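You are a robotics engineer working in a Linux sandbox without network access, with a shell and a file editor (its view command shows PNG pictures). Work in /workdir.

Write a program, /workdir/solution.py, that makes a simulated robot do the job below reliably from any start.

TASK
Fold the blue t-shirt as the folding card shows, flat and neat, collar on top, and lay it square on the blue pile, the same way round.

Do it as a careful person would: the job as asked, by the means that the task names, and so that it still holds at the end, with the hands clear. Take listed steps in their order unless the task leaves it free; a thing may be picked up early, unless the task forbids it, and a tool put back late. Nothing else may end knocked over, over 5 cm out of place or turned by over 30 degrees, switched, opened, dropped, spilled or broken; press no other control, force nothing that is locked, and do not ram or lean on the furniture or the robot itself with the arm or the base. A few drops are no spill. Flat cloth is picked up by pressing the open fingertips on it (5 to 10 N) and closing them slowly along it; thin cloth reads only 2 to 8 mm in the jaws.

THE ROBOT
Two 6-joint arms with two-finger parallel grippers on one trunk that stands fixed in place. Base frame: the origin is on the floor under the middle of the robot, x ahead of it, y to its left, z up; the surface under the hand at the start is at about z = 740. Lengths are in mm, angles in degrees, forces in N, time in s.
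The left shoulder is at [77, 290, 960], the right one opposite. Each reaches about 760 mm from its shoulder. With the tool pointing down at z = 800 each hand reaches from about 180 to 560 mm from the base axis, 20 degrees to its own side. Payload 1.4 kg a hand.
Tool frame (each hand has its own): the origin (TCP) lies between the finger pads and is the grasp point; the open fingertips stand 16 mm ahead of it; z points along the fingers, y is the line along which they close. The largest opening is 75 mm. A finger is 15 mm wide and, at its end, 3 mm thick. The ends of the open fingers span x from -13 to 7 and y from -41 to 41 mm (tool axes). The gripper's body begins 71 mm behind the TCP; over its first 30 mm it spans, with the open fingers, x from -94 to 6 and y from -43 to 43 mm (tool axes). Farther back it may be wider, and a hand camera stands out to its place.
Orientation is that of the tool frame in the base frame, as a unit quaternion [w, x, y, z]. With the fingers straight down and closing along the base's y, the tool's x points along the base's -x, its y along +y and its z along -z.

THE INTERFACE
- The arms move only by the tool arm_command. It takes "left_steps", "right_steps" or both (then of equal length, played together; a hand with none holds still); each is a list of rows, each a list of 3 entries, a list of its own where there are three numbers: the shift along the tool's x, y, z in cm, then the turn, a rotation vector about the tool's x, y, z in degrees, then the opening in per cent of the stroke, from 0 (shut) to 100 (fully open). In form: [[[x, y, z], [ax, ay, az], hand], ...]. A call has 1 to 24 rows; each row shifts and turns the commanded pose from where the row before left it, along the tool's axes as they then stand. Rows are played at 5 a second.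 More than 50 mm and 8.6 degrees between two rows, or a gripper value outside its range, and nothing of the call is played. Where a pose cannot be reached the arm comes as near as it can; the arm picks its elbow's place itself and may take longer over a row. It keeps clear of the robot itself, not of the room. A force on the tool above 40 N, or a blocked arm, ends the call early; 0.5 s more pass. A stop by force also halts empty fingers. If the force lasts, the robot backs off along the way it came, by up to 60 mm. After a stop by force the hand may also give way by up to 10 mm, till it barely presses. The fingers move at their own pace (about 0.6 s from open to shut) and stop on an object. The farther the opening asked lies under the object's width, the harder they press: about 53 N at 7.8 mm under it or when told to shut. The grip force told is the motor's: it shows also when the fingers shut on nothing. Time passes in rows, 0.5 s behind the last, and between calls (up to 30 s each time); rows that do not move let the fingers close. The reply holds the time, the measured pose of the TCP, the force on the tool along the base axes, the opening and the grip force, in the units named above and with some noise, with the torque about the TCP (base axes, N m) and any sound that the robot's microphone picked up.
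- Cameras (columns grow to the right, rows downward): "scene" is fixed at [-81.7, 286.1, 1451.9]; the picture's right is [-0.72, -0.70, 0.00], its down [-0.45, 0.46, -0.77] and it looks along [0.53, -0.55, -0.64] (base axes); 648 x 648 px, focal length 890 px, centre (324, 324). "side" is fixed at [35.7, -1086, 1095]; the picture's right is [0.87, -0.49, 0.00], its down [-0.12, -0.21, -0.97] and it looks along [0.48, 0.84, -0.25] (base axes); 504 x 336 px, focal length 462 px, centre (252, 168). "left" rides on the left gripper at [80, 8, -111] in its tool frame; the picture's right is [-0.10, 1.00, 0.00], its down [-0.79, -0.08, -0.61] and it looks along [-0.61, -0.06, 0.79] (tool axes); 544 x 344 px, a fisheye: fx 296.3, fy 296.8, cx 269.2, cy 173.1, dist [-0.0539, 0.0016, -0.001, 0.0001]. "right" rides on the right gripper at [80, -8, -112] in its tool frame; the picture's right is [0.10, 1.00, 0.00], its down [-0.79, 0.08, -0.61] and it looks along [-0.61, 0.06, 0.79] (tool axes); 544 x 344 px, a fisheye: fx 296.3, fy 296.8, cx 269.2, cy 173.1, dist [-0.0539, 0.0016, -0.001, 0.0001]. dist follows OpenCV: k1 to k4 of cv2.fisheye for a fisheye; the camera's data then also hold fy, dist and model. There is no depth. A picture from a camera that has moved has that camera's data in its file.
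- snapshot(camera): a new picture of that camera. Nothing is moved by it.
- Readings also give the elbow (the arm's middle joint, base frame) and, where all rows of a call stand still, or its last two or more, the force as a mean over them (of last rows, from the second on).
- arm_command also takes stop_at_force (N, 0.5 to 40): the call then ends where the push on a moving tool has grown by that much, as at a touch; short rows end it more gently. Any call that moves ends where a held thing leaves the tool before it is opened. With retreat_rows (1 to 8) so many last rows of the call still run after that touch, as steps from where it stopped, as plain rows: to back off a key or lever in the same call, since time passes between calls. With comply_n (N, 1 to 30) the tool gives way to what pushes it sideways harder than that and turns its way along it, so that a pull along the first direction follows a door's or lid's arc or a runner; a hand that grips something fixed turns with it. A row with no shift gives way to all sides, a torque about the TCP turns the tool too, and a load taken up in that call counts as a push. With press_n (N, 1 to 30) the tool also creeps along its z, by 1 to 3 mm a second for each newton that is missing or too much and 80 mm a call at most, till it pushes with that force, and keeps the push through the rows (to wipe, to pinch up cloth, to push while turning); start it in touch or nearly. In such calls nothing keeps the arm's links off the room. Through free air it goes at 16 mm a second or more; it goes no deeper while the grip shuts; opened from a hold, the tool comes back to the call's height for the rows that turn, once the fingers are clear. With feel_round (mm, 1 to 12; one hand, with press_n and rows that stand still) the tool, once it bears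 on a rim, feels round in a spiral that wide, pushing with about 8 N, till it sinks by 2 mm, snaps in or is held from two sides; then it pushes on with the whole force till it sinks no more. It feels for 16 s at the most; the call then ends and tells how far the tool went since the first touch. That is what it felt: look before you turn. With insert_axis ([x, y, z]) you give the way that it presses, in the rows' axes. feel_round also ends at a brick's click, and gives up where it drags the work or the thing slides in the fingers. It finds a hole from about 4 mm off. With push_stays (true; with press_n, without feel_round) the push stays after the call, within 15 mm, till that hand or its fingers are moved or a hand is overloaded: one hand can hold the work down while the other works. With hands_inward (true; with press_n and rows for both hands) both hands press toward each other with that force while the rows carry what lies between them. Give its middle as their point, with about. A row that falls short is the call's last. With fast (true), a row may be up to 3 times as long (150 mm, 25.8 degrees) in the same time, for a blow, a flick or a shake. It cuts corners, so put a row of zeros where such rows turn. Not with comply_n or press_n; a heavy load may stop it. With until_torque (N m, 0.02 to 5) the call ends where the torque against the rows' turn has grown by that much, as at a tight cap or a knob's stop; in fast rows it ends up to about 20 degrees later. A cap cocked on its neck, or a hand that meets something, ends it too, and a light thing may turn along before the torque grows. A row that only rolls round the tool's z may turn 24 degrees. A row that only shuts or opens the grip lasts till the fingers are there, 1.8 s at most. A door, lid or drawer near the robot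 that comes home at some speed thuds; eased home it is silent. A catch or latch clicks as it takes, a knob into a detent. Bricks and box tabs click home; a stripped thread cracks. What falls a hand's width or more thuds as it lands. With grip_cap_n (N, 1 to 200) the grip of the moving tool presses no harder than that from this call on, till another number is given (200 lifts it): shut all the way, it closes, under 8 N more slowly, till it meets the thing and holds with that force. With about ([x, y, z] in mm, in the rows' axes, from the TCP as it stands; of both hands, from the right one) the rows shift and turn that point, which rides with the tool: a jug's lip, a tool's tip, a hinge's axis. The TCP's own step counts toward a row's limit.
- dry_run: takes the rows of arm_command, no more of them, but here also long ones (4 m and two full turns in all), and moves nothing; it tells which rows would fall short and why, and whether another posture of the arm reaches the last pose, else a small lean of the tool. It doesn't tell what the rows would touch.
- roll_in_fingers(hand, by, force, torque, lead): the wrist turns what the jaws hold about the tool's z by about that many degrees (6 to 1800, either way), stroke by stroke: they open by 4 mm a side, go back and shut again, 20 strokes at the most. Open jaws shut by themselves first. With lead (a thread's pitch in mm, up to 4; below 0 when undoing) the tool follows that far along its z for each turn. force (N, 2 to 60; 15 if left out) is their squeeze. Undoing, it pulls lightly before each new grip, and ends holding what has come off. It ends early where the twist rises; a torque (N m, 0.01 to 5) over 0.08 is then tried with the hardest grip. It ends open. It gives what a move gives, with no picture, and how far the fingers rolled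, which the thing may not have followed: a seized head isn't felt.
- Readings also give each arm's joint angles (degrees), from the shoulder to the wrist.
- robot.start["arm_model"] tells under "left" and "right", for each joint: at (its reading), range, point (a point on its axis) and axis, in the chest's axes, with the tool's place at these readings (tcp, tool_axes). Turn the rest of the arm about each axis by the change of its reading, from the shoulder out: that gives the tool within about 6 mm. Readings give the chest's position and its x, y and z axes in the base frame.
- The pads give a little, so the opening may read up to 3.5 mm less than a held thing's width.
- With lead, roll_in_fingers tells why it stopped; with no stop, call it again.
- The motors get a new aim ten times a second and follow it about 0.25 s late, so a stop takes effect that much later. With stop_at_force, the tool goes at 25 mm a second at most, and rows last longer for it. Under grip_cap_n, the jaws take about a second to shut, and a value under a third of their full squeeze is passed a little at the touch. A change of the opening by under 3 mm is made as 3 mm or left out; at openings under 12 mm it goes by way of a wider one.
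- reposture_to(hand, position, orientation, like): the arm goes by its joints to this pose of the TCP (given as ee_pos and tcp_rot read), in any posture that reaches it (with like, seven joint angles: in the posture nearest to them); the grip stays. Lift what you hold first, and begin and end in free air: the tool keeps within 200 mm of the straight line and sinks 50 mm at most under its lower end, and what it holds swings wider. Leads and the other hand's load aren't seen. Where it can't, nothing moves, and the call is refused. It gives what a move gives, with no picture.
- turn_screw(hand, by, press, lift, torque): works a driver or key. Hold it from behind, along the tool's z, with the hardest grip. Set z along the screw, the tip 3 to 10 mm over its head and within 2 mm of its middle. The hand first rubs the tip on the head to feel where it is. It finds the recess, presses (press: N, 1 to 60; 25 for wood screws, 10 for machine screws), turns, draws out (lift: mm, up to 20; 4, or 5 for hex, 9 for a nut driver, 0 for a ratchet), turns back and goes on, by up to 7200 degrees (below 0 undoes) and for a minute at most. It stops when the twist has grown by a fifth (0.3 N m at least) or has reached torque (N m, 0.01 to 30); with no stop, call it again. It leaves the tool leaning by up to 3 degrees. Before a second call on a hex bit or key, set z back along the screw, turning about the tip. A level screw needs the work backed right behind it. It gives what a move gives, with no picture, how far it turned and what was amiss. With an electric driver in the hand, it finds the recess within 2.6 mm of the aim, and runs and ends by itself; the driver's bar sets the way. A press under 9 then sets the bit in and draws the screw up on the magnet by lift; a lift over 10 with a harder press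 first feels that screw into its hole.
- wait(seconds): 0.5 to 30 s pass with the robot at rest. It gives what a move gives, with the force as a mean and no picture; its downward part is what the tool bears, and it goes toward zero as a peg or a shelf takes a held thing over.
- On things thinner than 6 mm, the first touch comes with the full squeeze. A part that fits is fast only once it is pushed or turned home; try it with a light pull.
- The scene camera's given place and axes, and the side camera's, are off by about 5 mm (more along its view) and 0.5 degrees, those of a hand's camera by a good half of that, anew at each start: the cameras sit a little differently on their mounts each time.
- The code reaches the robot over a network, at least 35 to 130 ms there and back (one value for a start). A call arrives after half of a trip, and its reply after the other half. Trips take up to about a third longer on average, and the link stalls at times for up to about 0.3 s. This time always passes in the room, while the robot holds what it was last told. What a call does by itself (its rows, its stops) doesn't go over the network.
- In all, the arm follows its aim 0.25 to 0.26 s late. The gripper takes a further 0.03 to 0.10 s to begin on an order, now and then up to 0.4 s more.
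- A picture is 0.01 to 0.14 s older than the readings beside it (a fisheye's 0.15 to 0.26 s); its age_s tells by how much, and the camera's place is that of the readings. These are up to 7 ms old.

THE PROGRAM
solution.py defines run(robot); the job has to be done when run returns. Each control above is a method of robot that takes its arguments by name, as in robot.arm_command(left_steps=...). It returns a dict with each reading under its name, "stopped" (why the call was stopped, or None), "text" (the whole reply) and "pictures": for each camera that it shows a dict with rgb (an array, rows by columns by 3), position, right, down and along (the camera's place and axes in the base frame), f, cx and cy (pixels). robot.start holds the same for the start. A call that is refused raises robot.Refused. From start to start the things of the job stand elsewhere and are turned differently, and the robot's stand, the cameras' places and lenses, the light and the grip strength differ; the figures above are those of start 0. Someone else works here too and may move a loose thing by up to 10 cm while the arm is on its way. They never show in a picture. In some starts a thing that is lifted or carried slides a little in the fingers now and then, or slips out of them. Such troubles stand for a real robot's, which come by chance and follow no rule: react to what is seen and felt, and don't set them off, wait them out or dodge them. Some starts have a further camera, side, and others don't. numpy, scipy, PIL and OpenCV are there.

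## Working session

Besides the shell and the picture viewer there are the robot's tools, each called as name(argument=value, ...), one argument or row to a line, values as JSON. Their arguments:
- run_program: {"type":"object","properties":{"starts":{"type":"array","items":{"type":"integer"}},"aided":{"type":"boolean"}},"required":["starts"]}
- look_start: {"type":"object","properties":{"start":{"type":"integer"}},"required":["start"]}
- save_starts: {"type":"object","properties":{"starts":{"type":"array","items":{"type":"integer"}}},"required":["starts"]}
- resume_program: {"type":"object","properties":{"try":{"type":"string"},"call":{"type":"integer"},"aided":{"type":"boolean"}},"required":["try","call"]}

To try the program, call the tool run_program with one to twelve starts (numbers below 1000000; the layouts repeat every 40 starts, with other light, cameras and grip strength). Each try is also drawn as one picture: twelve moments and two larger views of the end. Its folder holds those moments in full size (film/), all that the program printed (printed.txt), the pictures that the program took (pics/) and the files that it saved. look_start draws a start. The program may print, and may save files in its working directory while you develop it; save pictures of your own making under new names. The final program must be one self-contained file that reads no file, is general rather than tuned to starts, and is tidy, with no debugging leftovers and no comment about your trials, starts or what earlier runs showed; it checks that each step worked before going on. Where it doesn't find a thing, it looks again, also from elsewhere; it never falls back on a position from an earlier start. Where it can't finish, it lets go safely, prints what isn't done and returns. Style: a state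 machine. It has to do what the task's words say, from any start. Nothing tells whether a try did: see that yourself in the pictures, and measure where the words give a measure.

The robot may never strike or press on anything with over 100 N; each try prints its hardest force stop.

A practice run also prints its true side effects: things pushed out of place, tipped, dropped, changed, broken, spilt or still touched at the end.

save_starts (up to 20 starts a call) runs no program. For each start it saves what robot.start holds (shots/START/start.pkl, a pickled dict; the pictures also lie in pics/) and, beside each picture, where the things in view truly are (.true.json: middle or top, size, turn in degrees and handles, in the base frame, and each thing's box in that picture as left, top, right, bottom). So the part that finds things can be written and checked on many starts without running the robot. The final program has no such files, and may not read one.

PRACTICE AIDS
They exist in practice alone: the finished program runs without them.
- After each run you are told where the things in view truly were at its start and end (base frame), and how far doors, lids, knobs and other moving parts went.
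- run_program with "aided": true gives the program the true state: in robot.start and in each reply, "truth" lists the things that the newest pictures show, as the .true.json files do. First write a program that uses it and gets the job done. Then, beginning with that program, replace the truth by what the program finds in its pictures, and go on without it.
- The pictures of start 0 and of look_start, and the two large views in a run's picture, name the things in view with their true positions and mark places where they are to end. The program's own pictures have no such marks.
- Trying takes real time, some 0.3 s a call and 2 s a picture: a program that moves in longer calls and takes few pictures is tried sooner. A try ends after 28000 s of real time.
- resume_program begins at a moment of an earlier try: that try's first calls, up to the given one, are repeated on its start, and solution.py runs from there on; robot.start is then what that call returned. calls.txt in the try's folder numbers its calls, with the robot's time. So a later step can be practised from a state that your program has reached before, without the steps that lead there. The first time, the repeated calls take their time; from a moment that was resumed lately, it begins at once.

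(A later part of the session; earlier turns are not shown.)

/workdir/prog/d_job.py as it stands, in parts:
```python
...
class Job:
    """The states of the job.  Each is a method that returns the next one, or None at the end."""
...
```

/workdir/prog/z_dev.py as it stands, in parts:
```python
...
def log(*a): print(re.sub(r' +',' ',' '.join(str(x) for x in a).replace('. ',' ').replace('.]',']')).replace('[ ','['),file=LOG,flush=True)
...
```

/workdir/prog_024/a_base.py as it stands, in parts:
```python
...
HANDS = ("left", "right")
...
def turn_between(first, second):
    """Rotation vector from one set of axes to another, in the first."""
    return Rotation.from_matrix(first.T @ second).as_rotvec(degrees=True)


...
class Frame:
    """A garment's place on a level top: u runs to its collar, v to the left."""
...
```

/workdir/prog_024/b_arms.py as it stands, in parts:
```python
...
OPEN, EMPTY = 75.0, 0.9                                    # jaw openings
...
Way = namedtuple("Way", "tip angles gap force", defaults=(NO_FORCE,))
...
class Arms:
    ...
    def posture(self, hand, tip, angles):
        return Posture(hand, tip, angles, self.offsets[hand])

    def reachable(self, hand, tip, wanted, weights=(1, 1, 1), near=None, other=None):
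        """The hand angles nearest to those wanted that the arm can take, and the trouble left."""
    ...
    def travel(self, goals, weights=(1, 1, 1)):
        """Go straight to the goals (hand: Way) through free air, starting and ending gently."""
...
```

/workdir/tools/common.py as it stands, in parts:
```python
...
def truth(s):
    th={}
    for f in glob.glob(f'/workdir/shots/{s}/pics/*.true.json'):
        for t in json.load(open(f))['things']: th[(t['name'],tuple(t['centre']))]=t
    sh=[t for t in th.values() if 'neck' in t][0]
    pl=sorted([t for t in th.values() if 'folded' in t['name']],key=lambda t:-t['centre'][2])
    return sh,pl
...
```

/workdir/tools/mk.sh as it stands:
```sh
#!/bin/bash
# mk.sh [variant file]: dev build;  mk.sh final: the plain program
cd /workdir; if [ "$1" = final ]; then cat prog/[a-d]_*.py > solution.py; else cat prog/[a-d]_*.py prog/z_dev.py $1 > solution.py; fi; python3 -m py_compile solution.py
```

```bash
cd /workdir; cat > tools/t34.py <<'E'
import sys; sys.path.insert(0,'/workdir/tools'); from dv import *
class A(Arms):
    def __init__(s): s.offsets={h:np.zeros(6) for h in HANDS}
a=A(); out=[]
for s in range(40):
    t=truth(s)[1][0]; P=Frame(t['centre'],t['yaw']+90,802); best=None
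    for far in range(125,-40,-5):
        ang,tr=a.reachable('left',P(far,62,185),(P.angle-90,50,0),(1.5,1,1))
        if tr<=1: best=far; break
    ang2,tr2=a.reachable('left',P(-94,62,20),(P.angle-90,40,0),(1.5,1,1))
    if best<120 or tr2>0: print(s,t['centre'][:2],round(P.angle),'far',best,ang.round(),'end',ang2.round(),round(tr2))
E
python3 tools/t34.py; python3 - <<'E'
import sys; sys.path.insert(0,'/workdir/tools'); from common import *
print([ (s,int(truth(s)[1][0]['centre'][0]),int(truth(s)[1][0]['centre'][1])) for s in range(40)])
E
```

```text
1 [428.0, -342.0] -4 far 125 [-65.  91.  30.] end [-94.  42.   3.] 0
3 [378.0, -363.0] -19 far 110 [-59. 100.   8.] end [-109.   44.    4.] 0
6 [351.0, -439.0] 0 far 90 [-66.  98.   4.] end [-90.  56.   8.] -1
9 [341.0, -473.0] 3 far 45 [-68. 100.   4.] end [-87.  68.   8.] -2
13 [400.0, -386.0] -17 far 75 [-60. 100.   8.] end [-104.   47.    8.] 0
16 [401.0, -421.0] -4 far 60 [-63.  98.   4.] end [-93.  56.   7.] 0
20 [379.0, -488.0] -12 far -35 [-70. 100.   6.] end [-92.  72.  16.] 0
21 [440.0, -420.0] 14 far 80 [-57. 100.   4.] end [-78.  65.  14.] 0
22 [364.0, -456.0] -19 far 10 [-73.  98.  12.] end [-104.   59.   14.] -1
39 [367.0, -445.0] -2 far 60 [-64. 100.   2.] end [-90.  59.   8.] -1
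[(0, 312, -438), (1, 428, -342), (2, 461, -295), (3, 378, -363), (4, 352, -346), (5, 390, -341), (6, 351, -439), (7, 323, -371), (8, 360, -331), (9, 341, -473), (10, 341, -436), (11, 308, -431), (12, 364, -386), (13, 400, -386), (14, 347, -374), (15, 327, -326), (16, 401, -421), (17, 318, -428), (18, 362, -390), (19, 371, -415), (20, 379, -488), (21, 440, -420), (22, 364, -456), (23, 300, -420), (24, 335, -365), (25, 330, -392), (26, 314, -304), (27, 350, -363), (28, 316, -370), (29, 315, -375), (30, 387, -392), (31, 438, -313), (32, 420, -295), (33, 310, -327), (34, 301, -439), (35, 390, -273), (36, 333, -375), (37, 379, -378), (38, 302, -366), (39, 367, -445)]
```

```bash
cd /workdir; cat > var/v30.py <<'E'
def survey(s):
    a=s.arms; P=Frame((379,-488),-12,802); log(SPY.start['arm_model']['left'][3] if isinstance(SPY.start['arm_model']['left'],list) else '')
    a.travel({'right':Way(np.array([300.,-480,930]),(0,0,0),OPEN)})
    a.travel({'left':Way(P(-60,200,185),(-75,90,0),0)})
    for far in range(-60,61,10):
        tip=P(far,62,185); ang,tr=a.reachable('left',tip,(P.angle-90,50,0),(1.5,1,1)); po=a.posture('left',tip,ang)
        tcp,R=a.aim['left']; row=[(R.T@(po.tcp[0]-tcp)/10).tolist(),turn_between(R,po.axes[0]).tolist(),0]
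        log(far,ang,'stretch',po.stretch.round(),po.joints[0].round(),SPY.robot.dry_run(left_steps=[row])['text'][:170].replace('\n',' '))
Job.survey=survey; report=lambda *a:0
E
tools/mk.sh var/v30.py
```

```text
(no output)
```

run_program(
  starts=[20],
  aided=true,
)

```text
start 20: the program ran to its end; ended at 14 s after 18 calls; force stops 0; side effects: none; picture: runs/030_start20/film.png
truly, at the start (base frame, mm): blue t-shirt middle [422.0, 16.0, 742.0], its own corners (two of the hem, then the upper outer ends) [[209.0, -175.0, 742.0], [174.0, 156.0, 742.0], [510.0, 279.0, 743.0], [563.0, -223.0, 743.0]], the middle of its top edge [624.0, 37.0, 742.0], 100% lying open; folded blue t-shirt middle [379.0, -488.0, 792.0], turned -102.0 degrees; folded blue t-shirt middle [388.0, -499.0, 771.0], turned -101.0 degrees; folded blue t-shirt middle [383.0, -491.0, 750.0], turned -104.0 degrees
truly, at the end (base frame, mm): blue t-shirt middle [422.0, 16.0, 742.0], its own corners (two of the hem, then the upper outer ends) [[209.0, -175.0, 742.0], [174.0, 156.0, 742.0], [510.0, 279.0, 743.0], [563.0, -223.0, 743.0]], the middle of its top edge [624.0, 37.0, 742.0], 100% lying open; folded blue t-shirt middle [379.0, -488.0, 792.0], turned -102.0 degrees; folded blue t-shirt middle [388.0, -499.0, 771.0], turned -101.0 degrees; folded blue t-shirt middle [383.0, -491.0, 750.0], turned -104.0 degrees; grey tote middle [596.0, 600.0, 777.0], turned 0.0 degrees; folding card middle [686.0, -494.0, 873.0], turned -86.0 degrees
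```

```bash
cd /workdir; cut -c1-250 runs/030_start20/log.txt
```

```text
== survey call 0 t0 real0

 #1 travel t3 | r [300 -480 930] A[0 0 0] e[0 0 -4] r[0 -0 -0] F[-4 3 -1] g74.9 
 #2 travel t8 | l [362 -280 987] A[-75 90 0] e[-2 1 -3] r[-0 -1 -1] F[-3 5 0] g0.0 
-60 [-84.5 91.5 8 ] stretch [499] [-65 68 30 -23 -20 7] every row is in reach
-50 [-81 94 10.5] stretch [499] [-65 69 30 -27 -17 9] every row is in reach
-40 [-74.5 97.5 10.5] stretch [499] [-66 71 30 -32 -10 9] every row is in reach
-30 [-69.5 100 5.5] stretch [503] [-67 74 26 -34 -4 5] every row is in reach
-20 [-69.5 100 7.5] stretch [509] [-66 77 20 -31 -5 7] every row is in reach
-10 [-68.5 100 5.5] stretch [514] [-65 82 10 -26 -4 5] every row is in reach
0 [-68.5 100 8 ] stretch [520] [-65 87 0 -21 -5 7] left hand would fall short: row 1 (row 1: the arm is stretched; short by 5.0 mm and 0.0 degrees; no clear posture reaches the last pose from here)
10 [-67 100 5] stretch [526] [-64 87 0 -21 -3 4] left hand would fall short: row 1 (row 1: the arm is stretched; short by 10.0 mm and 1.0 degrees; no clear posture reaches the last pose from here)
20 [-67 100 7.5] stretch [532] [-64 87 0 -21 -5 7] left hand would fall short: row 1 (row 1: the arm is stretched; short by 17.0 mm and 2.0 degrees; no clear posture reaches the last pose from here)
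30 [-67 100 9] stretch [539] [-63 87 0 -21 -6 8] left hand would fall short: row 1 (row 1: the arm is stretched; short by 23.0 mm and 2.0 degrees; no clear posture reaches the last pose from here)
40 [-65.5 100 6 ] stretch [545] [-63 87 0 -21 -4 5] left hand would fall short: row 1 (row 1: the arm is stretched; short by 29.0 mm and 3.0 degrees; no clear posture reaches the last pose from here)
50 [-65.5 100 8 ] stretch [551] [-62 87 0 -21 -5 7] left hand would fall short: row 1 (row 1: the arm is stretched; short by 37.0 mm and 3.0 degrees; no clear posture reaches the last pose from here)
60 [-65.5 100 9.5] stretch [557] [-61 87 0 -21 -6 9] left hand would fall short: row 1 (row 1: the arm is stretched; short by 43.0 mm and 4.0 degrees; no clear posture reaches the last pose from here)
 #3 travel t14 | r [290 -310 910] A[0 0 0] e[3 -1 0] r[-0 0 0] F[4 -1 1] g74.9 | l [300 330 910] A[0 0 0] e[-3 1 -3] r[-0 -1 -0] F[-4 -1 -2] g74.9 
END t14 real19 ['fold the sides in', 'fold the hem up', 'lay the shirt on the pile']
```

```bash
cd /workdir; wc -l prog/*.py; cat prog/a_base.py prog/b_arms.py
```

```text
  116 prog/a_base.py
  234 prog/b_arms.py
  279 prog/c_eyes.py
  581 prog/d_job.py
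  105 prog/z_dev.py
 1315 total
"""Fold the t-shirt as the card shows and lay it, print up, on the pile.

The job is a state machine (class Job).  Each state looks at the cloth, does
one step and names the state that checks it.  Lengths are in mm, angles in
degrees and forces in N.
"""
import re
from collections import Counter, namedtuple

import cv2
import numpy as np
from scipy.optimize import least_squares
from scipy.spatial.transform import Rotation

TABLE = 739.0
UP = np.array([0.0, 0.0, 1.0])
HANDS = ("left", "right")
SIDE = {"left": 1, "right": -1}
HAND_ON = {1: "left", -1: "right"}
OTHER = {"left": "right", "right": "left"}


class GiveUp(Exception):
    """The job can't be carried on; the message says why."""


# --------------------------------------------------------------------------
# Geometry
# --------------------------------------------------------------------------

def dot(a, b):
    return (a * b).sum(-1)


def norm(vector):
    return np.linalg.norm(vector, axis=-1)


def unit(vector):
    return vector / np.maximum(norm(vector), 1e-9)[..., None]


def turn(vector):
    """Rotation matrix of a rotation vector."""
    return Rotation.from_rotvec(vector, degrees=True).as_matrix()


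def turn_between(first, second):
    """Rotation vector from one set of axes to another, in the first."""
    return Rotation.from_matrix(first.T @ second).as_rotvec(degrees=True)


def toward(angle):
    return np.array([np.cos(np.radians(angle)), np.sin(np.radians(angle)), 0.0])


def heading(vector):
    return np.degrees(np.arctan2(vector[1], vector[0]))


def wrap(angle):
    return (angle + 180) % 360 - 180


def ease(share):
    return (1 - np.cos(np.pi * share)) / 2


def shares(count):
    """Equal steps from just above 0 to 1."""
    return np.arange(1, count + 1) / count


def mix(first, second, share):
    return np.asarray(first, float) * (1 - share) + np.asarray(second, float) * share


def signed_distance(polygon, points):
    """Distance of 2D points from a polygon, below zero inside it."""
    edge = np.roll(polygon, -1, 0) - polygon
    offset = points[:, None] - polygon
    along = np.clip(dot(offset, edge) / np.maximum(dot(edge, edge), 1e-9), 0, 1)
    distance = norm(offset - along[..., None] * edge).min(1)
    spans = (offset[..., 1] < 0) != (offset[..., 1] < edge[:, 1])
    slope = edge[:, 0] / np.where(edge[:, 1] == 0, 1e-9, edge[:, 1])
    crossings = (spans & (offset[..., 0] < offset[..., 1] * slope)).sum(1)
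    return np.where(crossings % 2, -distance, distance)


class Frame:
    """A garment's place on a level top: u runs to its collar, v to the left."""

    def __init__(self, origin, angle, level=TABLE):
        self.origin = np.array([origin[0], origin[1], level], float)
        self.angle = float(angle)
        self.u, self.v = toward(angle), toward(angle + 90)

    def __call__(self, u, v, height=0.0):
        return self.origin + u * self.u + v * self.v + height * UP

    def moved(self, u, v, angle=0.0):
        return Frame(self(u, v), self.angle + angle, self.origin[2])

    def towards(self, other, share):
        return Frame(mix(self.origin, other.origin, share),
                     mix(self.angle, other.angle, share), self.origin[2])

    def place(self, outline):
        """Base x, y of points given as u, v."""
        return self.origin[:2] + outline @ np.array([self.u[:2], self.v[:2]])

    def local(self, points):
        """u, v of points given in the base frame."""
        return (points[..., :2] - self.origin[:2]) @ np.array([self.u[:2], self.v[:2]]).T


# --------------------------------------------------------------------------
# The arms: reach, clearance and motion
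# --------------------------------------------------------------------------

SHOULDER = {"left": np.array([60.0, 300.0, 960.0]), "right": np.array([60.0, -300.0, 960.0])}
UPPER_ARM, FOREARM, WRIST, TOOL_LENGTH, TOOL_OFFSET = 264.0, 252.3, 74.0, 166.3, 44.0
FOREARM_BEND = 13.76
FINGERTIP = np.array([0.0, 0.0, 16.0])
FINGERS_DOWN = np.diag([-1.0, 1.0, -1.0])
STIFFNESS = np.array([80, 80, 80, 10, 10, 10]) * 1000.0    # N mm per radian
FRICTION_LAG = np.radians([0.2, 1.0, 0.55, 0.85, 0.6, 1.3])
OPEN, EMPTY = 75.0, 0.9                                    # jaw openings

# Balls that cover a hand (x, y, z in tool axes, radius), and the arm before it.
HAND_BALLS = np.array(
    [[80, 0, -111, 24], [45, 0, -120, 12], [-44, 0, -120, 33], [-44, 0, -155, 33], [-30, 0, -55, 16]]
    + [[x, y, -86, 20] for x in (-78, -44, -10) for y in (-28, 28)], float)
RADII = np.r_[[58] * 9, 48, 42, 42, HAND_BALLS[:, 3]]
TRUNK_MIDDLE, TRUNK_HALF = np.array([30.0, 0.0, 835.0]), np.array([130.0, 470.0, 58.0])
ANGLE_GRID = np.stack(np.meshgrid(*[np.arange(-3.0, 4.0)] * 3), -1).reshape(-1, 3)

# A point of a hand's path: fingertips, (yaw, tilt, lean), opening, force that the fingertips exert.
NO_FORCE = np.zeros(3)
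Way = namedtuple("Way", "tip angles gap force", defaults=(NO_FORCE,))


def between(first, second, share):
    return Way(*(mix(a, b, share) for a, b in zip(first, second)))


def stride(first, second):
    """How many rows at full speed lie between two points of a path."""
    return max(norm(second.tip - first.tip) / 43, norm(np.subtract(second.angles, first.angles)) / 7.5)


def tool_axes(angles):
    """Tool axes for rows of (yaw, tilt, lean); all zero is fingers straight down."""
    yaw, tilt, lean = np.atleast_2d(angles).T
    return Rotation.from_euler("ZXY", np.c_[yaw, lean, -tilt], degrees=True).as_matrix() @ FINGERS_DOWN


def hand_angles(axes):
    yaw, lean, tilt = Rotation.from_matrix(axes @ FINGERS_DOWN).as_euler("ZXY", degrees=True)
    return np.array([yaw, -tilt, lean])


class Posture:
    """An arm's joints (as they read) and links for each of several hand angles at one fingertip place."""

    def __init__(self, hand, tip, angles, offsets):
        self.axes = tool_axes(angles)
        self.tcp = tip - self.axes @ FINGERTIP
        x, z = self.axes[..., 0], self.axes[..., 2]
        wrist = self.tcp - TOOL_LENGTH * z - TOOL_OFFSET * x
        out = unit((wrist - SHOULDER[hand]) * [1, 1, 0])
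        across = np.cross(UP, out)
        link = unit(z - dot(z, across)[:, None] * across)
        link_x = np.cross(across, link)
        knuckle, shoulder = wrist - WRIST * link, SHOULDER[hand] + 20 * out
        span = knuckle - shoulder
        self.stretch = norm(span)
        bend = np.arccos(np.clip((self.stretch ** 2 - UPPER_ARM ** 2 - FOREARM ** 2)
                                 / (2 * UPPER_ARM * FOREARM), -1, 1))
        rise = (np.arctan2(dot(span, out), span[:, 2])
                - np.arctan2(FOREARM * np.sin(bend), UPPER_ARM + FOREARM * np.cos(bend)))
        pitch = np.arctan2(dot(link, out), link[:, 2]) % (2 * np.pi)
        self.joints = np.degrees(np.stack([
            np.arctan2(out[:, 1], out[:, 0]), rise, bend, pitch - rise - bend - np.radians(FOREARM_BEND),
            np.arcsin(np.clip(dot(z, across), -1, 1)),
            np.arctan2(dot(x, np.cross(z, link_x)), dot(x, link_x))], 1)) - offsets
        elbow = shoulder + UPPER_ARM * (np.sin(rise)[:, None] * out + np.cos(rise)[:, None] * UP)
        self.hinges = [(UP, SHOULDER[hand]), (across[0], shoulder[0]), (across[0], elbow[0]),
                       (across[0], knuckle[0]), (np.cross(link[0], across[0]), wrist[0]), (z[0], wrist[0])]
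        crook = mix(elbow, knuckle, 0.25) + 45 * np.cross(unit(knuckle - elbow), across)
        arm = ([mix(shoulder, elbow, s) for s in (0.3, 0.5, 0.7, 0.85, 1)]
               + [mix(crook, knuckle, s) for s in (0, 0.25, 0.5, 0.75, 1)] + [wrist, wrist - 60 * link_x])
        gripper = self.tcp[:, None] + np.einsum("nij,mj->nmi", self.axes, HAND_BALLS[:, :3])
        self.balls = np.concatenate([np.stack(arm, 1), gripper], 1)

    def trouble(self, other=None):
        """By how much each posture oversteps the reach or comes too near to something."""
        limits = 3 * (abs(self.joints[:, 3:]) - [83, 75, 108]).max(1)
        low, radii = self.balls[:, 5:], RADII[5:]
        outside = abs(low - TRUNK_MIDDLE) - TRUNK_HALF
        gaps = [low[..., 2] - TABLE - radii - 6,
                norm(np.maximum(outside, 0)) + np.minimum(outside.max(-1), 0) - radii - 16]
        if other is not None:
            gaps.append((norm(self.balls[:, :, None] - other) - RADII[:, None] - RADII).min(-1) - 24)
        return np.max([self.stretch - 499, 170 - self.stretch, limits] + [-g.min(1) for g in gaps], 0)

    def jacobian(self):
        return np.array([np.r_[np.cross(axis, self.tcp[0] - point), axis] for axis, point in self.hinges]).T


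class Arms:
    """Plays fingertip paths, allowing for the joints' give and for what their readings are off by."""

    PARKED = {"left": np.array([300.0, 330.0, 910.0]), "right": np.array([290.0, -310.0, 910.0])}

    def __init__(self, robot):
        self.robot = robot
        self.reading = robot.start
        self.offsets = {hand: np.zeros(6) for hand in HANDS}  # true joint angles less those read
        self.drift = {hand: np.zeros(6) for hand in HANDS}    # which way each joint last went
        self.trim = {hand: np.zeros(3) for hand in HANDS}     # what the aim is found to miss by
        self.aim = {hand: self.read(hand) for hand in HANDS}
        self.way = {hand: self.felt(hand) for hand in HANDS}

    def read(self, hand):
        w, x, y, z = self.reading[hand + "_tcp_rot"]
        return np.array(self.reading[hand + "_ee_pos"], float), Rotation.from_quat([x, y, z, w]).as_matrix()

    def gap(self, hand):
        return self.reading[hand + "_finger_gap"]

    def force(self, hand):
        return np.array(self.reading[hand + "_ft_force"], float)

    def levers(self, hand):
        """How a degree at each joint turns and shifts the tool, in its own axes."""
        tcp, axes = self.read(hand)
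        jacobian = self.posture(hand, tcp + axes @ FINGERTIP, hand_angles(axes)).jacobian()
        return np.vstack([axes.T @ jacobian[3:], axes.T @ np.radians(jacobian[:3])])

    def felt(self, hand):
        """Where a hand is, by its readings."""
        (tcp, axes), error = self.read(hand), self.levers(hand) @ self.offsets[hand]
        tcp, axes = tcp + axes @ error[3:], axes @ turn(error[:3])
        return Way(tcp + axes @ FINGERTIP, hand_angles(axes), self.gap(hand))

    def posture(self, hand, tip, angles):
        return Posture(hand, tip, angles, self.offsets[hand])

    def reachable(self, hand, tip, wanted, weights=(1, 1, 1), near=None, other=None):
        """The hand angles nearest to those wanted that the arm can take, and the trouble left."""
        wanted = np.array(wanted, float)
        if near is None or abs(wanted - near).max() < 15:
            trouble = self.posture(hand, tip, wanted).trouble(other)[0]
            if trouble <= 0:
                return wanted, trouble
        best = wanted if near is None else near
        for step in (25, 10, 4, 1.5) if near is None else (4, 4, 1.5):
            angles = best + ANGLE_GRID * step
            troubles = self.posture(hand, tip, angles).trouble(other)
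            choice = (norm((angles - wanted) * weights) + 6 * np.maximum(troubles, 0)).argmin()
            best, trouble = angles[choice], troubles[choice]
        return best, trouble

    def settle(self, hands, axes=(1, 1, 1)):
        """Take what the hands miss their places by out of the moves that follow."""
        for hand in hands:
            self.trim[hand] = self.trim[hand] + np.clip(self.way[hand].tip - self.felt(hand).tip, -12, 12) * axes

    def travel(self, goals, weights=(1, 1, 1)):
        """Go straight to the goals (hand: Way) through free air, starting and ending gently."""
        ends, count = {}, 0
        for hand, goal in goals.items():
            self.trim[hand] = np.zeros(3)
            goal = goal._replace(angles=self.reachable(hand, goal.tip, goal.angles, weights)[0])
            if stride(self.way[hand], goal) > 0.1 or abs(goal.gap - self.way[hand].gap) > 2:
                ends[hand], count = goal, max(count, int(1.3 * stride(self.way[hand], goal)) + 2)
        return not ends or self.move({hand: [between(self.way[hand], end, mix(share, ease(share), 0.5))
                                             for share in shares(count)] for hand, end in ends.items()})

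    def parked(self, hand):
        return Way(self.PARKED[hand], (0, 0, 0), OPEN)

    def move(self, paths, weights=(1, 1, 1)):
        """Follow paths (hand: list of Way, equally long).  False if that was cut short."""
        hands = sorted(paths, key=SIDE.get)
        aims, starts = [], [self.way[hand] for hand in hands]
        for ends in zip(*(paths[hand] for hand in hands)):
            for share in shares(int(max(map(stride, starts, ends))) + 1):
                aim = {}
                for hand, start, end in zip(hands, starts, ends):
                    aim[hand] = self.plan(hand, between(start, end, share), weights, mind_other=hand == hands[-1])
                aims.append(aim)
            starts = ends
        return self.play(aims)

    def plan(self, hand, way, weights, mind_other):
        """The pose to command for the next point of a path."""
        last, other = self.way[hand], self.way[OTHER[hand]]
        balls = self.posture(OTHER[hand], other.tip, other.angles).balls[0] if mind_other else None
        angles = self.reachable(hand, way.tip, way.angles, weights, last.angles, balls)[0]
        posture = self.posture(hand, way.tip, angles)
        moved = posture.joints[0] - self.posture(hand, last.tip, last.angles).joints[0]
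        self.drift[hand] = np.clip(self.drift[hand] + moved / 0.7, -1, 1)
        jacobian = posture.jacobian()
        lead = jacobian @ (self.drift[hand] * FRICTION_LAG + way.force @ jacobian[:3] / STIFFNESS
                           - np.radians(self.offsets[hand]))
        self.way[hand] = way._replace(angles=angles)
        return (posture.tcp[0] + lead[:3] + self.trim[hand],
                turn(np.degrees(lead[3:])) @ posture.axes[0], float(way.gap))

    def rows(self, aims):
        """Rows of arm_command that lead through the aims, and the aim that each belongs to."""
        rows, poses, at = [], [], dict(self.aim)
        for index, aim in enumerate(aims):
            steps = {hand: (goal[0] - at[hand][0], turn_between(at[hand][1], goal[1])) for hand, goal in aim.items()}
            count = int(np.ceil(max(max(norm(shift) / 49, norm(spin) / 8.5, 1) for shift, spin in steps.values())))
            for _ in range(count):
                row = {}
                for hand, (shift, spin) in steps.items():
                    tcp, axes = at[hand]
                    row[hand] = [(axes.T @ shift / count / 10).tolist(), (spin / count).tolist(),
                                 float(np.clip(100 * aim[hand][2] / OPEN, 0, 100))]
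                    at[hand] = tcp + shift / count, axes @ turn(spin / count)
                rows.append(row)
                poses.append((index, dict(at)))
        return rows, poses

    def play(self, aims):
        while aims:
            rows, poses = self.rows(aims)
            count = int(np.ceil(len(rows) / np.ceil(len(rows) / 24)))
            self.reading = self.robot.arm_command(
                **{hand + "_steps": [row[hand] for row in rows[:count]] for hand in aims[0]})
            stop = self.reading["stopped"]
            short = dict(re.findall(r"(left|right) hand out of reach[^\n]*?row (\d+)", self.reading["text"]))
            cut = [int(row) for row in list(short.values()) + re.findall(r"in row (\d+)", stop or "")]
            played = min(cut + [count])
            index, self.aim = poses[played - 1]
            for hand in aims[0] if stop else short:
                self.aim[hand] = self.read(hand)
            holding = all(self.gap(hand) > EMPTY for hand in aims[0])
            if stop and not ("left the tool" in stop and holding):
                self.way.update({hand: self.felt(hand)._replace(gap=aims[index][hand][2]) for hand in aims[0]})
                return False
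            unfinished = not cut and played < len(poses) and poses[played][0] == index
            aims = aims[index if unfinished else index + 1:]
        return True
```

```bash
cd /workdir; cat prog/c_eyes.py
```

```text
# --------------------------------------------------------------------------
# Seeing: outlines of blue cloth against the wooden top
# --------------------------------------------------------------------------

# Half of the spread shirt: u from the hem, v from its middle.
HALF_SHIRT = np.array([(0, 166.5), (265, 167), (251, 206), (254, 211), (341, 256), (348, 253), (378, 208),
                       (402, 167), (418, 125), (428, 96), (437, 70), (451, 54), (440, 32), (435, 0)], float)
SHIRT_LENGTH = 451.0
FOLDED_SIZE = np.array([218.0, 172.0, 183.0])    # length, width at the fold, width at the shoulders
PILE_HEIGHT = 63.0
PRINT_HEIGHT = 20.0                              # of a folded shirt's top over what it lies on
# Corners of a hull round one finger, in tool axes, y counted from its pad.
FINGER_HULL = np.array([(10, -2, 19), (10, 6, 19), (-16, -2, 19), (-16, 6, 19),
                        (0, -2, -45), (-95, -2, -45), (-15, 27, -45), (-50, 50, -40)], float)

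MAP_STEP = 4.0
MAP_CELLS = np.stack(np.meshgrid(np.arange(100, 960, MAP_STEP), np.arange(-760, 760, MAP_STEP), indexing="ij"), -1)


def shirt_outline(folded=(), left=(92, 92), right=(92, 92)):
    """The shirt with the named sides folded in, to these half widths at hem and shoulder."""
    halves = []
    for side, (hem, shoulder) in ((1, left), (-1, right)):
        half = np.vstack([(0, hem), (428, shoulder), HALF_SHIRT[-3:]]) if side in folded else HALF_SHIRT
        halves.append(half * [1, side])
    return np.vstack([halves[0], halves[1][-2::-1]])


def shirt_solid(frame, folded=(), left=(92, 92), right=(92, 92)):
    """Level sections through the shirt; a folded side is a round loop."""
    sections = [(frame.place(shirt_outline(folded, np.subtract(left, 3), np.subtract(right, 3))), TABLE + height)
                for height in (1, 5)]
    for side in folded:
        hem, shoulder = left if side > 0 else right
        for inset, height in ((0, 10), (4, 18)):
            flap = np.array([(2, 40), (2, hem - inset), (420, shoulder - inset), (420, 40)]) * [1, side]
            sections.append((frame.place(flap), TABLE + height))
    return sections


def folded_outline(size=FOLDED_SIZE, inset=0.0):
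    """A folded shirt about its middle."""
    end, fold, shoulder = np.asarray(size) / 2 - inset
    half = np.array([(-end, fold - 20), (8 - end, fold - 4), (22 - end, fold), (end - 24, shoulder),
                     (end - 16, shoulder - 3), (end, 51), (end - 9, 27), (end - 11, 0)])
    return np.vstack([half, half[-2::-1] * [1, -1]])


def bundle_solid(frame, size):
    return [(frame.place(folded_outline(size, inset)), frame.origin[2] + height)
            for inset, height in ((2, 4), (0, 13), (7, 25))]


def pile_solid(frame):
    return [(frame.place(folded_outline(FOLDED_SIZE, 1)), TABLE + height) for height in (7, PILE_HEIGHT - 6)]


class View:
    """A picture: where its camera stands, and which of its pixels are cloth or wood."""

    def __init__(self, camera, picture, pivot, pivot_axes, levers=np.zeros((6, 0)), fingers=()):
        self.camera, self.lens, self.pivot, self.pivot_axes = camera, picture, pivot, pivot_axes
        self.levers = np.c_[levers, np.eye(6)]
        self.origin = np.array(picture["position"], float)
        self.axes = np.array([picture["right"], picture["down"], picture["along"]], float)
        image = cv2.GaussianBlur(picture["rgb"].astype(np.float32), (0, 0), 0.8) + 4
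        red, green, blue = cv2.split(image)
        hue = np.log(blue / red)
        self.cloth = ((hue > 0.2) & (blue > 22)).astype(np.uint8)
        self.wood = ((hue < -0.55) & (red > 1.08 * green)).astype(np.uint8)
        self.white = ((hue > -0.45) & (red > 1.9 * np.median(np.r_[red[self.cloth > 0], 60]))).astype(np.uint8)
        self.shown = np.ones_like(self.cloth)
        for finger in fingers:
            hull = cv2.convexHull(np.round(self.pixels(pivot + finger @ pivot_axes.T)).astype(np.int32))
            for mask in (self.cloth, self.wood, self.white, self.shown):
                cv2.fillConvexPoly(mask, hull, 0)
        self.rim = self.directions(self.rim_pixels(blue - red))

    def rim_pixels(self, blueness):
        """Where cloth borders on wood, to a fraction of a pixel."""
        def level(mask):
            core = cv2.erode(mask, np.ones((3, 3))).astype(np.float32)
            return cv2.blur(blueness * core, (11, 11)) / (cv2.blur(core, (11, 11)) + 1e-6)

        border = (cv2.dilate(self.cloth, np.ones((7, 7))) & cv2.dilate(self.wood, np.ones((7, 7)))) > 0
        excess = blueness - (level(self.cloth) + level(self.wood)) / 2
        here, found = excess[:-1, :-1], []
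        for there, step in ((excess[1:, :-1], (0, 1)), (excess[:-1, 1:], (1, 0))):
            row, column = np.nonzero((here * there < 0) & border[:-1, :-1] & (abs(here - there) > 3))
            found.append(np.c_[column, row] + np.outer(here[row, column] / (here - there)[row, column], step))
        return np.vstack(found)

    def intrinsics(self):
        lens = self.lens
        return np.array([lens["f"], lens.get("fy", lens["f"])]), np.array([lens["cx"], lens["cy"]])

    def distortion(self, angle):
        return 1 + np.polyval(np.r_[self.lens["dist"][::-1], 0], angle ** 2)

    def directions(self, pixels):
        """Lines of sight through pixels, in the camera's axes."""
        focal, centre = self.intrinsics()
        flat = (pixels - centre) / focal
        if self.lens.get("model") != "fisheye":
            return unit(np.c_[flat, np.ones(len(flat))])
        angle = radius = norm(flat)
        for _ in range(6):
            angle = radius / self.distortion(angle)
        return np.c_[unit(flat) * np.sin(angle)[:, None], np.cos(angle)]

    def pixels(self, points):
        local = (points - self.origin) @ self.axes.T
        angle = np.minimum(np.arctan2(norm(local[..., :2]), local[..., 2]), 1.4)
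        radius = angle * self.distortion(angle) if self.lens.get("model") == "fisheye" else np.tan(angle)
        focal, centre = self.intrinsics()
        return (centre + focal * unit(local[..., :2]) * radius[..., None]).astype(np.float32)

    def sample(self, mask, cells, level):
        """A mask's values at the places x, y on a level; zero outside the picture."""
        pixels = self.pixels(np.dstack([cells, np.full(cells.shape[:2], level)]))
        return cv2.remap(mask, pixels[..., 0], pixels[..., 1], cv2.INTER_NEAREST) > 0

    def corrected(self, error):
        """Origin and axes after an error: joint offsets, if any, then a turn about the pivot and a shift."""
        error = self.levers[:, -len(error):] @ error
        spin = turn(self.pivot_axes @ error[:3])
        return self.pivot + spin @ (self.origin - self.pivot) + self.pivot_axes @ error[3:], self.axes @ spin.T

    def correct(self, error):
        self.origin, self.axes = self.corrected(error)

    def on_level(self, directions, level, error=np.zeros(6)):
        """Where lines of sight meet a level."""
        origin, axes = self.corrected(error)
        rays = directions @ axes
        return origin[:2] + rays[:, :2] * ((level - origin[2]) / np.minimum(rays[:, 2], -1e-3))[:, None]


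class TopMap:
    """What the views show on a level, seen from above.  Wood in any one view is bare table."""

    def __init__(self, views, level=TABLE + 3):
        self.wood = np.any([view.sample(view.wood, MAP_CELLS, level) for view in views], 0)
        self.cloth = np.any([view.sample(view.cloth, MAP_CELLS, level) for view in views], 0) & ~self.wood

    @staticmethod
    def covered(polygon, margin=0.0):
        """The cells under a polygon and within a margin of it."""
        mask = np.zeros(MAP_CELLS.shape[:2], np.uint8)
        cv2.fillPoly(mask, [np.round((polygon - MAP_CELLS[0, 0])[:, ::-1] / MAP_STEP).astype(np.int32)], 1)
        return cv2.distanceTransform(1 - mask, cv2.DIST_L2, 5) * MAP_STEP <= margin

    def search(self, outline, angles, allowed):
        """The frame in which an outline best covers cloth with wood around it, and how well (up to 1)."""
        evidence = self.cloth.astype(np.float32) - self.wood
        size = int((norm(outline).max() + 45) / MAP_STEP)
        cells = np.stack(np.meshgrid(*[np.arange(-size, size + 1) * MAP_STEP] * 2, indexing="ij"), -1)
        best = None, -np.inf
        for angle in angles:
            mask = np.zeros(cells.shape[:2], np.uint8)
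            corners = Frame((0, 0), angle).place(outline)[:, ::-1] / MAP_STEP + size
            cv2.fillPoly(mask, [np.round(corners).astype(np.int32)], 1)
            ring = (cv2.distanceTransform(1 - mask, cv2.DIST_L2, 5) * MAP_STEP <= 40) & (mask == 0)
            kernel = (mask / mask.sum() - ring / ring.sum()).astype(np.float32) / 2
            score = np.where(allowed, cv2.filter2D(evidence, -1, kernel, borderType=cv2.BORDER_CONSTANT), -1)
            cell = np.unravel_index(score.argmax(), score.shape)
            if score[cell] > best[1]:
                best = Frame(MAP_CELLS[cell], angle), score[cell]
        return best


def find_print(view, pile):
    """u, v and turn of the print on the shirt that was laid on the pile; None if there is none."""
    steps = np.arange(-120.0, 121.0, 1.5)
    cells = pile.place(np.stack(np.meshgrid(steps, steps), -1))
    cloth, white, shown = (view.sample(mask, cells, pile.origin[2] + PRINT_HEIGHT)
                           for mask in (view.cloth, view.white, view.shown))
    shirt = cv2.morphologyEx(np.uint8(cloth & ~white), cv2.MORPH_CLOSE, np.ones((15, 15)))
    printed = white & (cv2.erode(shirt | ~shown, np.ones((7, 7))) > 0)
    if printed.sum() < 250:
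        return None
    patch = cv2.connectedComponents(cv2.dilate(np.uint8(printed), np.ones((11, 11))))[1]
    points = cells[printed & (patch == np.bincount(patch[printed]).argmax())]

    def line_contrast(angle):
        counts = np.bincount((pile.moved(0, 0, angle).local(points)[:, 0] / 3 + 60).astype(int))
        return np.sum(np.diff(counts) ** 2) + np.sum(counts ** 2)

    frame = pile.moved(0, 0, max(range(-25, 26), key=line_contrast))
    middle = frame(*np.percentile(frame.local(points), (1, 99), 0).mean(0))
    return np.r_[pile.local(middle), frame.angle - pile.angle]


STEADY_VIEW = {"hand": (0.7, 0.7, 0.7, 2.5, 2.5, 2), "fixed": (0.15, 0.15, 0.15, 1.5, 1.5, 1.5)}
UNKNOWN_VIEW = {"hand": (0.7, 0.5, 0.5, 1.4, 1.6, 3.2, 0.3, 0.3, 0.3, 2.5, 2.5, 2.5), "fixed": (0.4, 0.4, 0.4, 4, 4, 4)}
USUAL_HAND_ERROR = (0, 0.4, 0, 0.25, 0, 0, 0, -0.65, 0, 2.8, 0, -6)    # from the sag of arm and camera


def fit_solid(views, model, spread, view_spread=STEADY_VIEW, gates=(32, 18, 10), trust=1.3):
    """Fit a solid to the rims in the views.

    model(x) gives the solid's sections as (polygon, level); x starts at zero and is expected within
    spread.  Each camera may be off by view_spread; trust (per mm) weighs a view's misses against that.
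    Gives x and the cameras' errors.
    """
    cameras = sorted({view.camera for view in views})
    spreads = [spread] + [view_spread["hand" if name in HANDS else "fixed"] for name in cameras]
    scale = np.concatenate(spreads)

    def errors(x):
        return dict(zip(cameras, np.split(x, np.cumsum(list(map(len, spreads))))[1:]))

    def misses(x, rims):
        sections, error = model(x[:len(spread)]), errors(x)
        return [np.min([signed_distance(polygon, view.on_level(rim, level, error[view.camera]))
                        for polygon, level in sections], 0) for view, rim in zip(views, rims)]

    x = np.zeros(len(scale))
    near = [view.rim[abs(miss) < 2 * gates[0]] for view, miss in zip(views, misses(x, [v.rim for v in views]))]
    near = [rim[::len(rim) // 160 + 1] for rim in near]
    for gate in gates:
        rims = [rim[abs(miss) < gate] for rim, miss in zip(near, misses(x, near))]

        def residuals(x):
            return np.concatenate([3 * trust * soften(miss / 3) / np.sqrt(max(len(miss), 60))
                                   for miss in misses(x, rims)] + [x / scale])

        x = least_squares(residuals, x, x_scale=scale, max_nfev=12).x
    return x[:len(spread)], errors(x)


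def soften(residual):
    """Residuals whose squares grow only linearly far out, so that stray points count less."""
    return residual / (1 + residual ** 2) ** 0.25


class Eyes:
    """Takes pictures and keeps what is known of the cameras' errors."""

    def __init__(self, robot, arms):
        self.robot, self.arms = robot, arms
        self.error = {**{hand: np.array(USUAL_HAND_ERROR, float) for hand in HANDS}, "scene": np.zeros(6)}

    def view(self, camera):
        picture = self.robot.snapshot(camera=camera)["pictures"][camera]
        if camera in HANDS:
            finger = FINGER_HULL + (0, self.arms.gap(camera) / 2, 0)
            view = View(camera, picture, *self.arms.read(camera), self.arms.levers(camera),
                        (finger, finger * [1, -1, 1]))
        else:
            view = View(camera, picture, np.array(picture["position"], float), np.eye(3))
        view.correct(self.error[camera])
        return view

    def learn(self, views, errors):
        """Keep the errors found; the arms allow for their joints' offsets from now on."""
        for view in views:
            view.correct(errors[view.camera])
        for camera, error in errors.items():
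            self.error[camera] = self.error[camera] + error
            if camera in HANDS:
                self.arms.offsets[camera] = self.error[camera][:6]

    def side_views(self, middle):
        """Pictures from both hands, turned to look at a place from its left and its right."""
        x, y = np.clip(middle[0] - 40, 340, 420), np.clip(middle[1], -120, 120)
        self.arms.travel({hand: Way(np.array([x, y + 260 * SIDE[hand], TABLE + 170]), (-90 * SIDE[hand], 22, 0), OPEN)
                          for hand in HANDS})
        self.arms.move({hand: [self.arms.way[hand]] * 2 for hand in HANDS})
        return [self.view(hand) for hand in HANDS]

    def overview(self, near_edge, middle, height=200.0):
        """Pictures from both hands, held over the near edge of something, and of the scene."""
        x, y = np.clip(near_edge + 20, 240, 470), np.clip(middle, -120, 120)
        self.arms.travel({hand: Way(np.array([x, y + 135 * SIDE[hand], TABLE + height]), (0, 0, 0), OPEN)
                          for hand in HANDS})
        return [self.view(camera) for camera in self.error]
```

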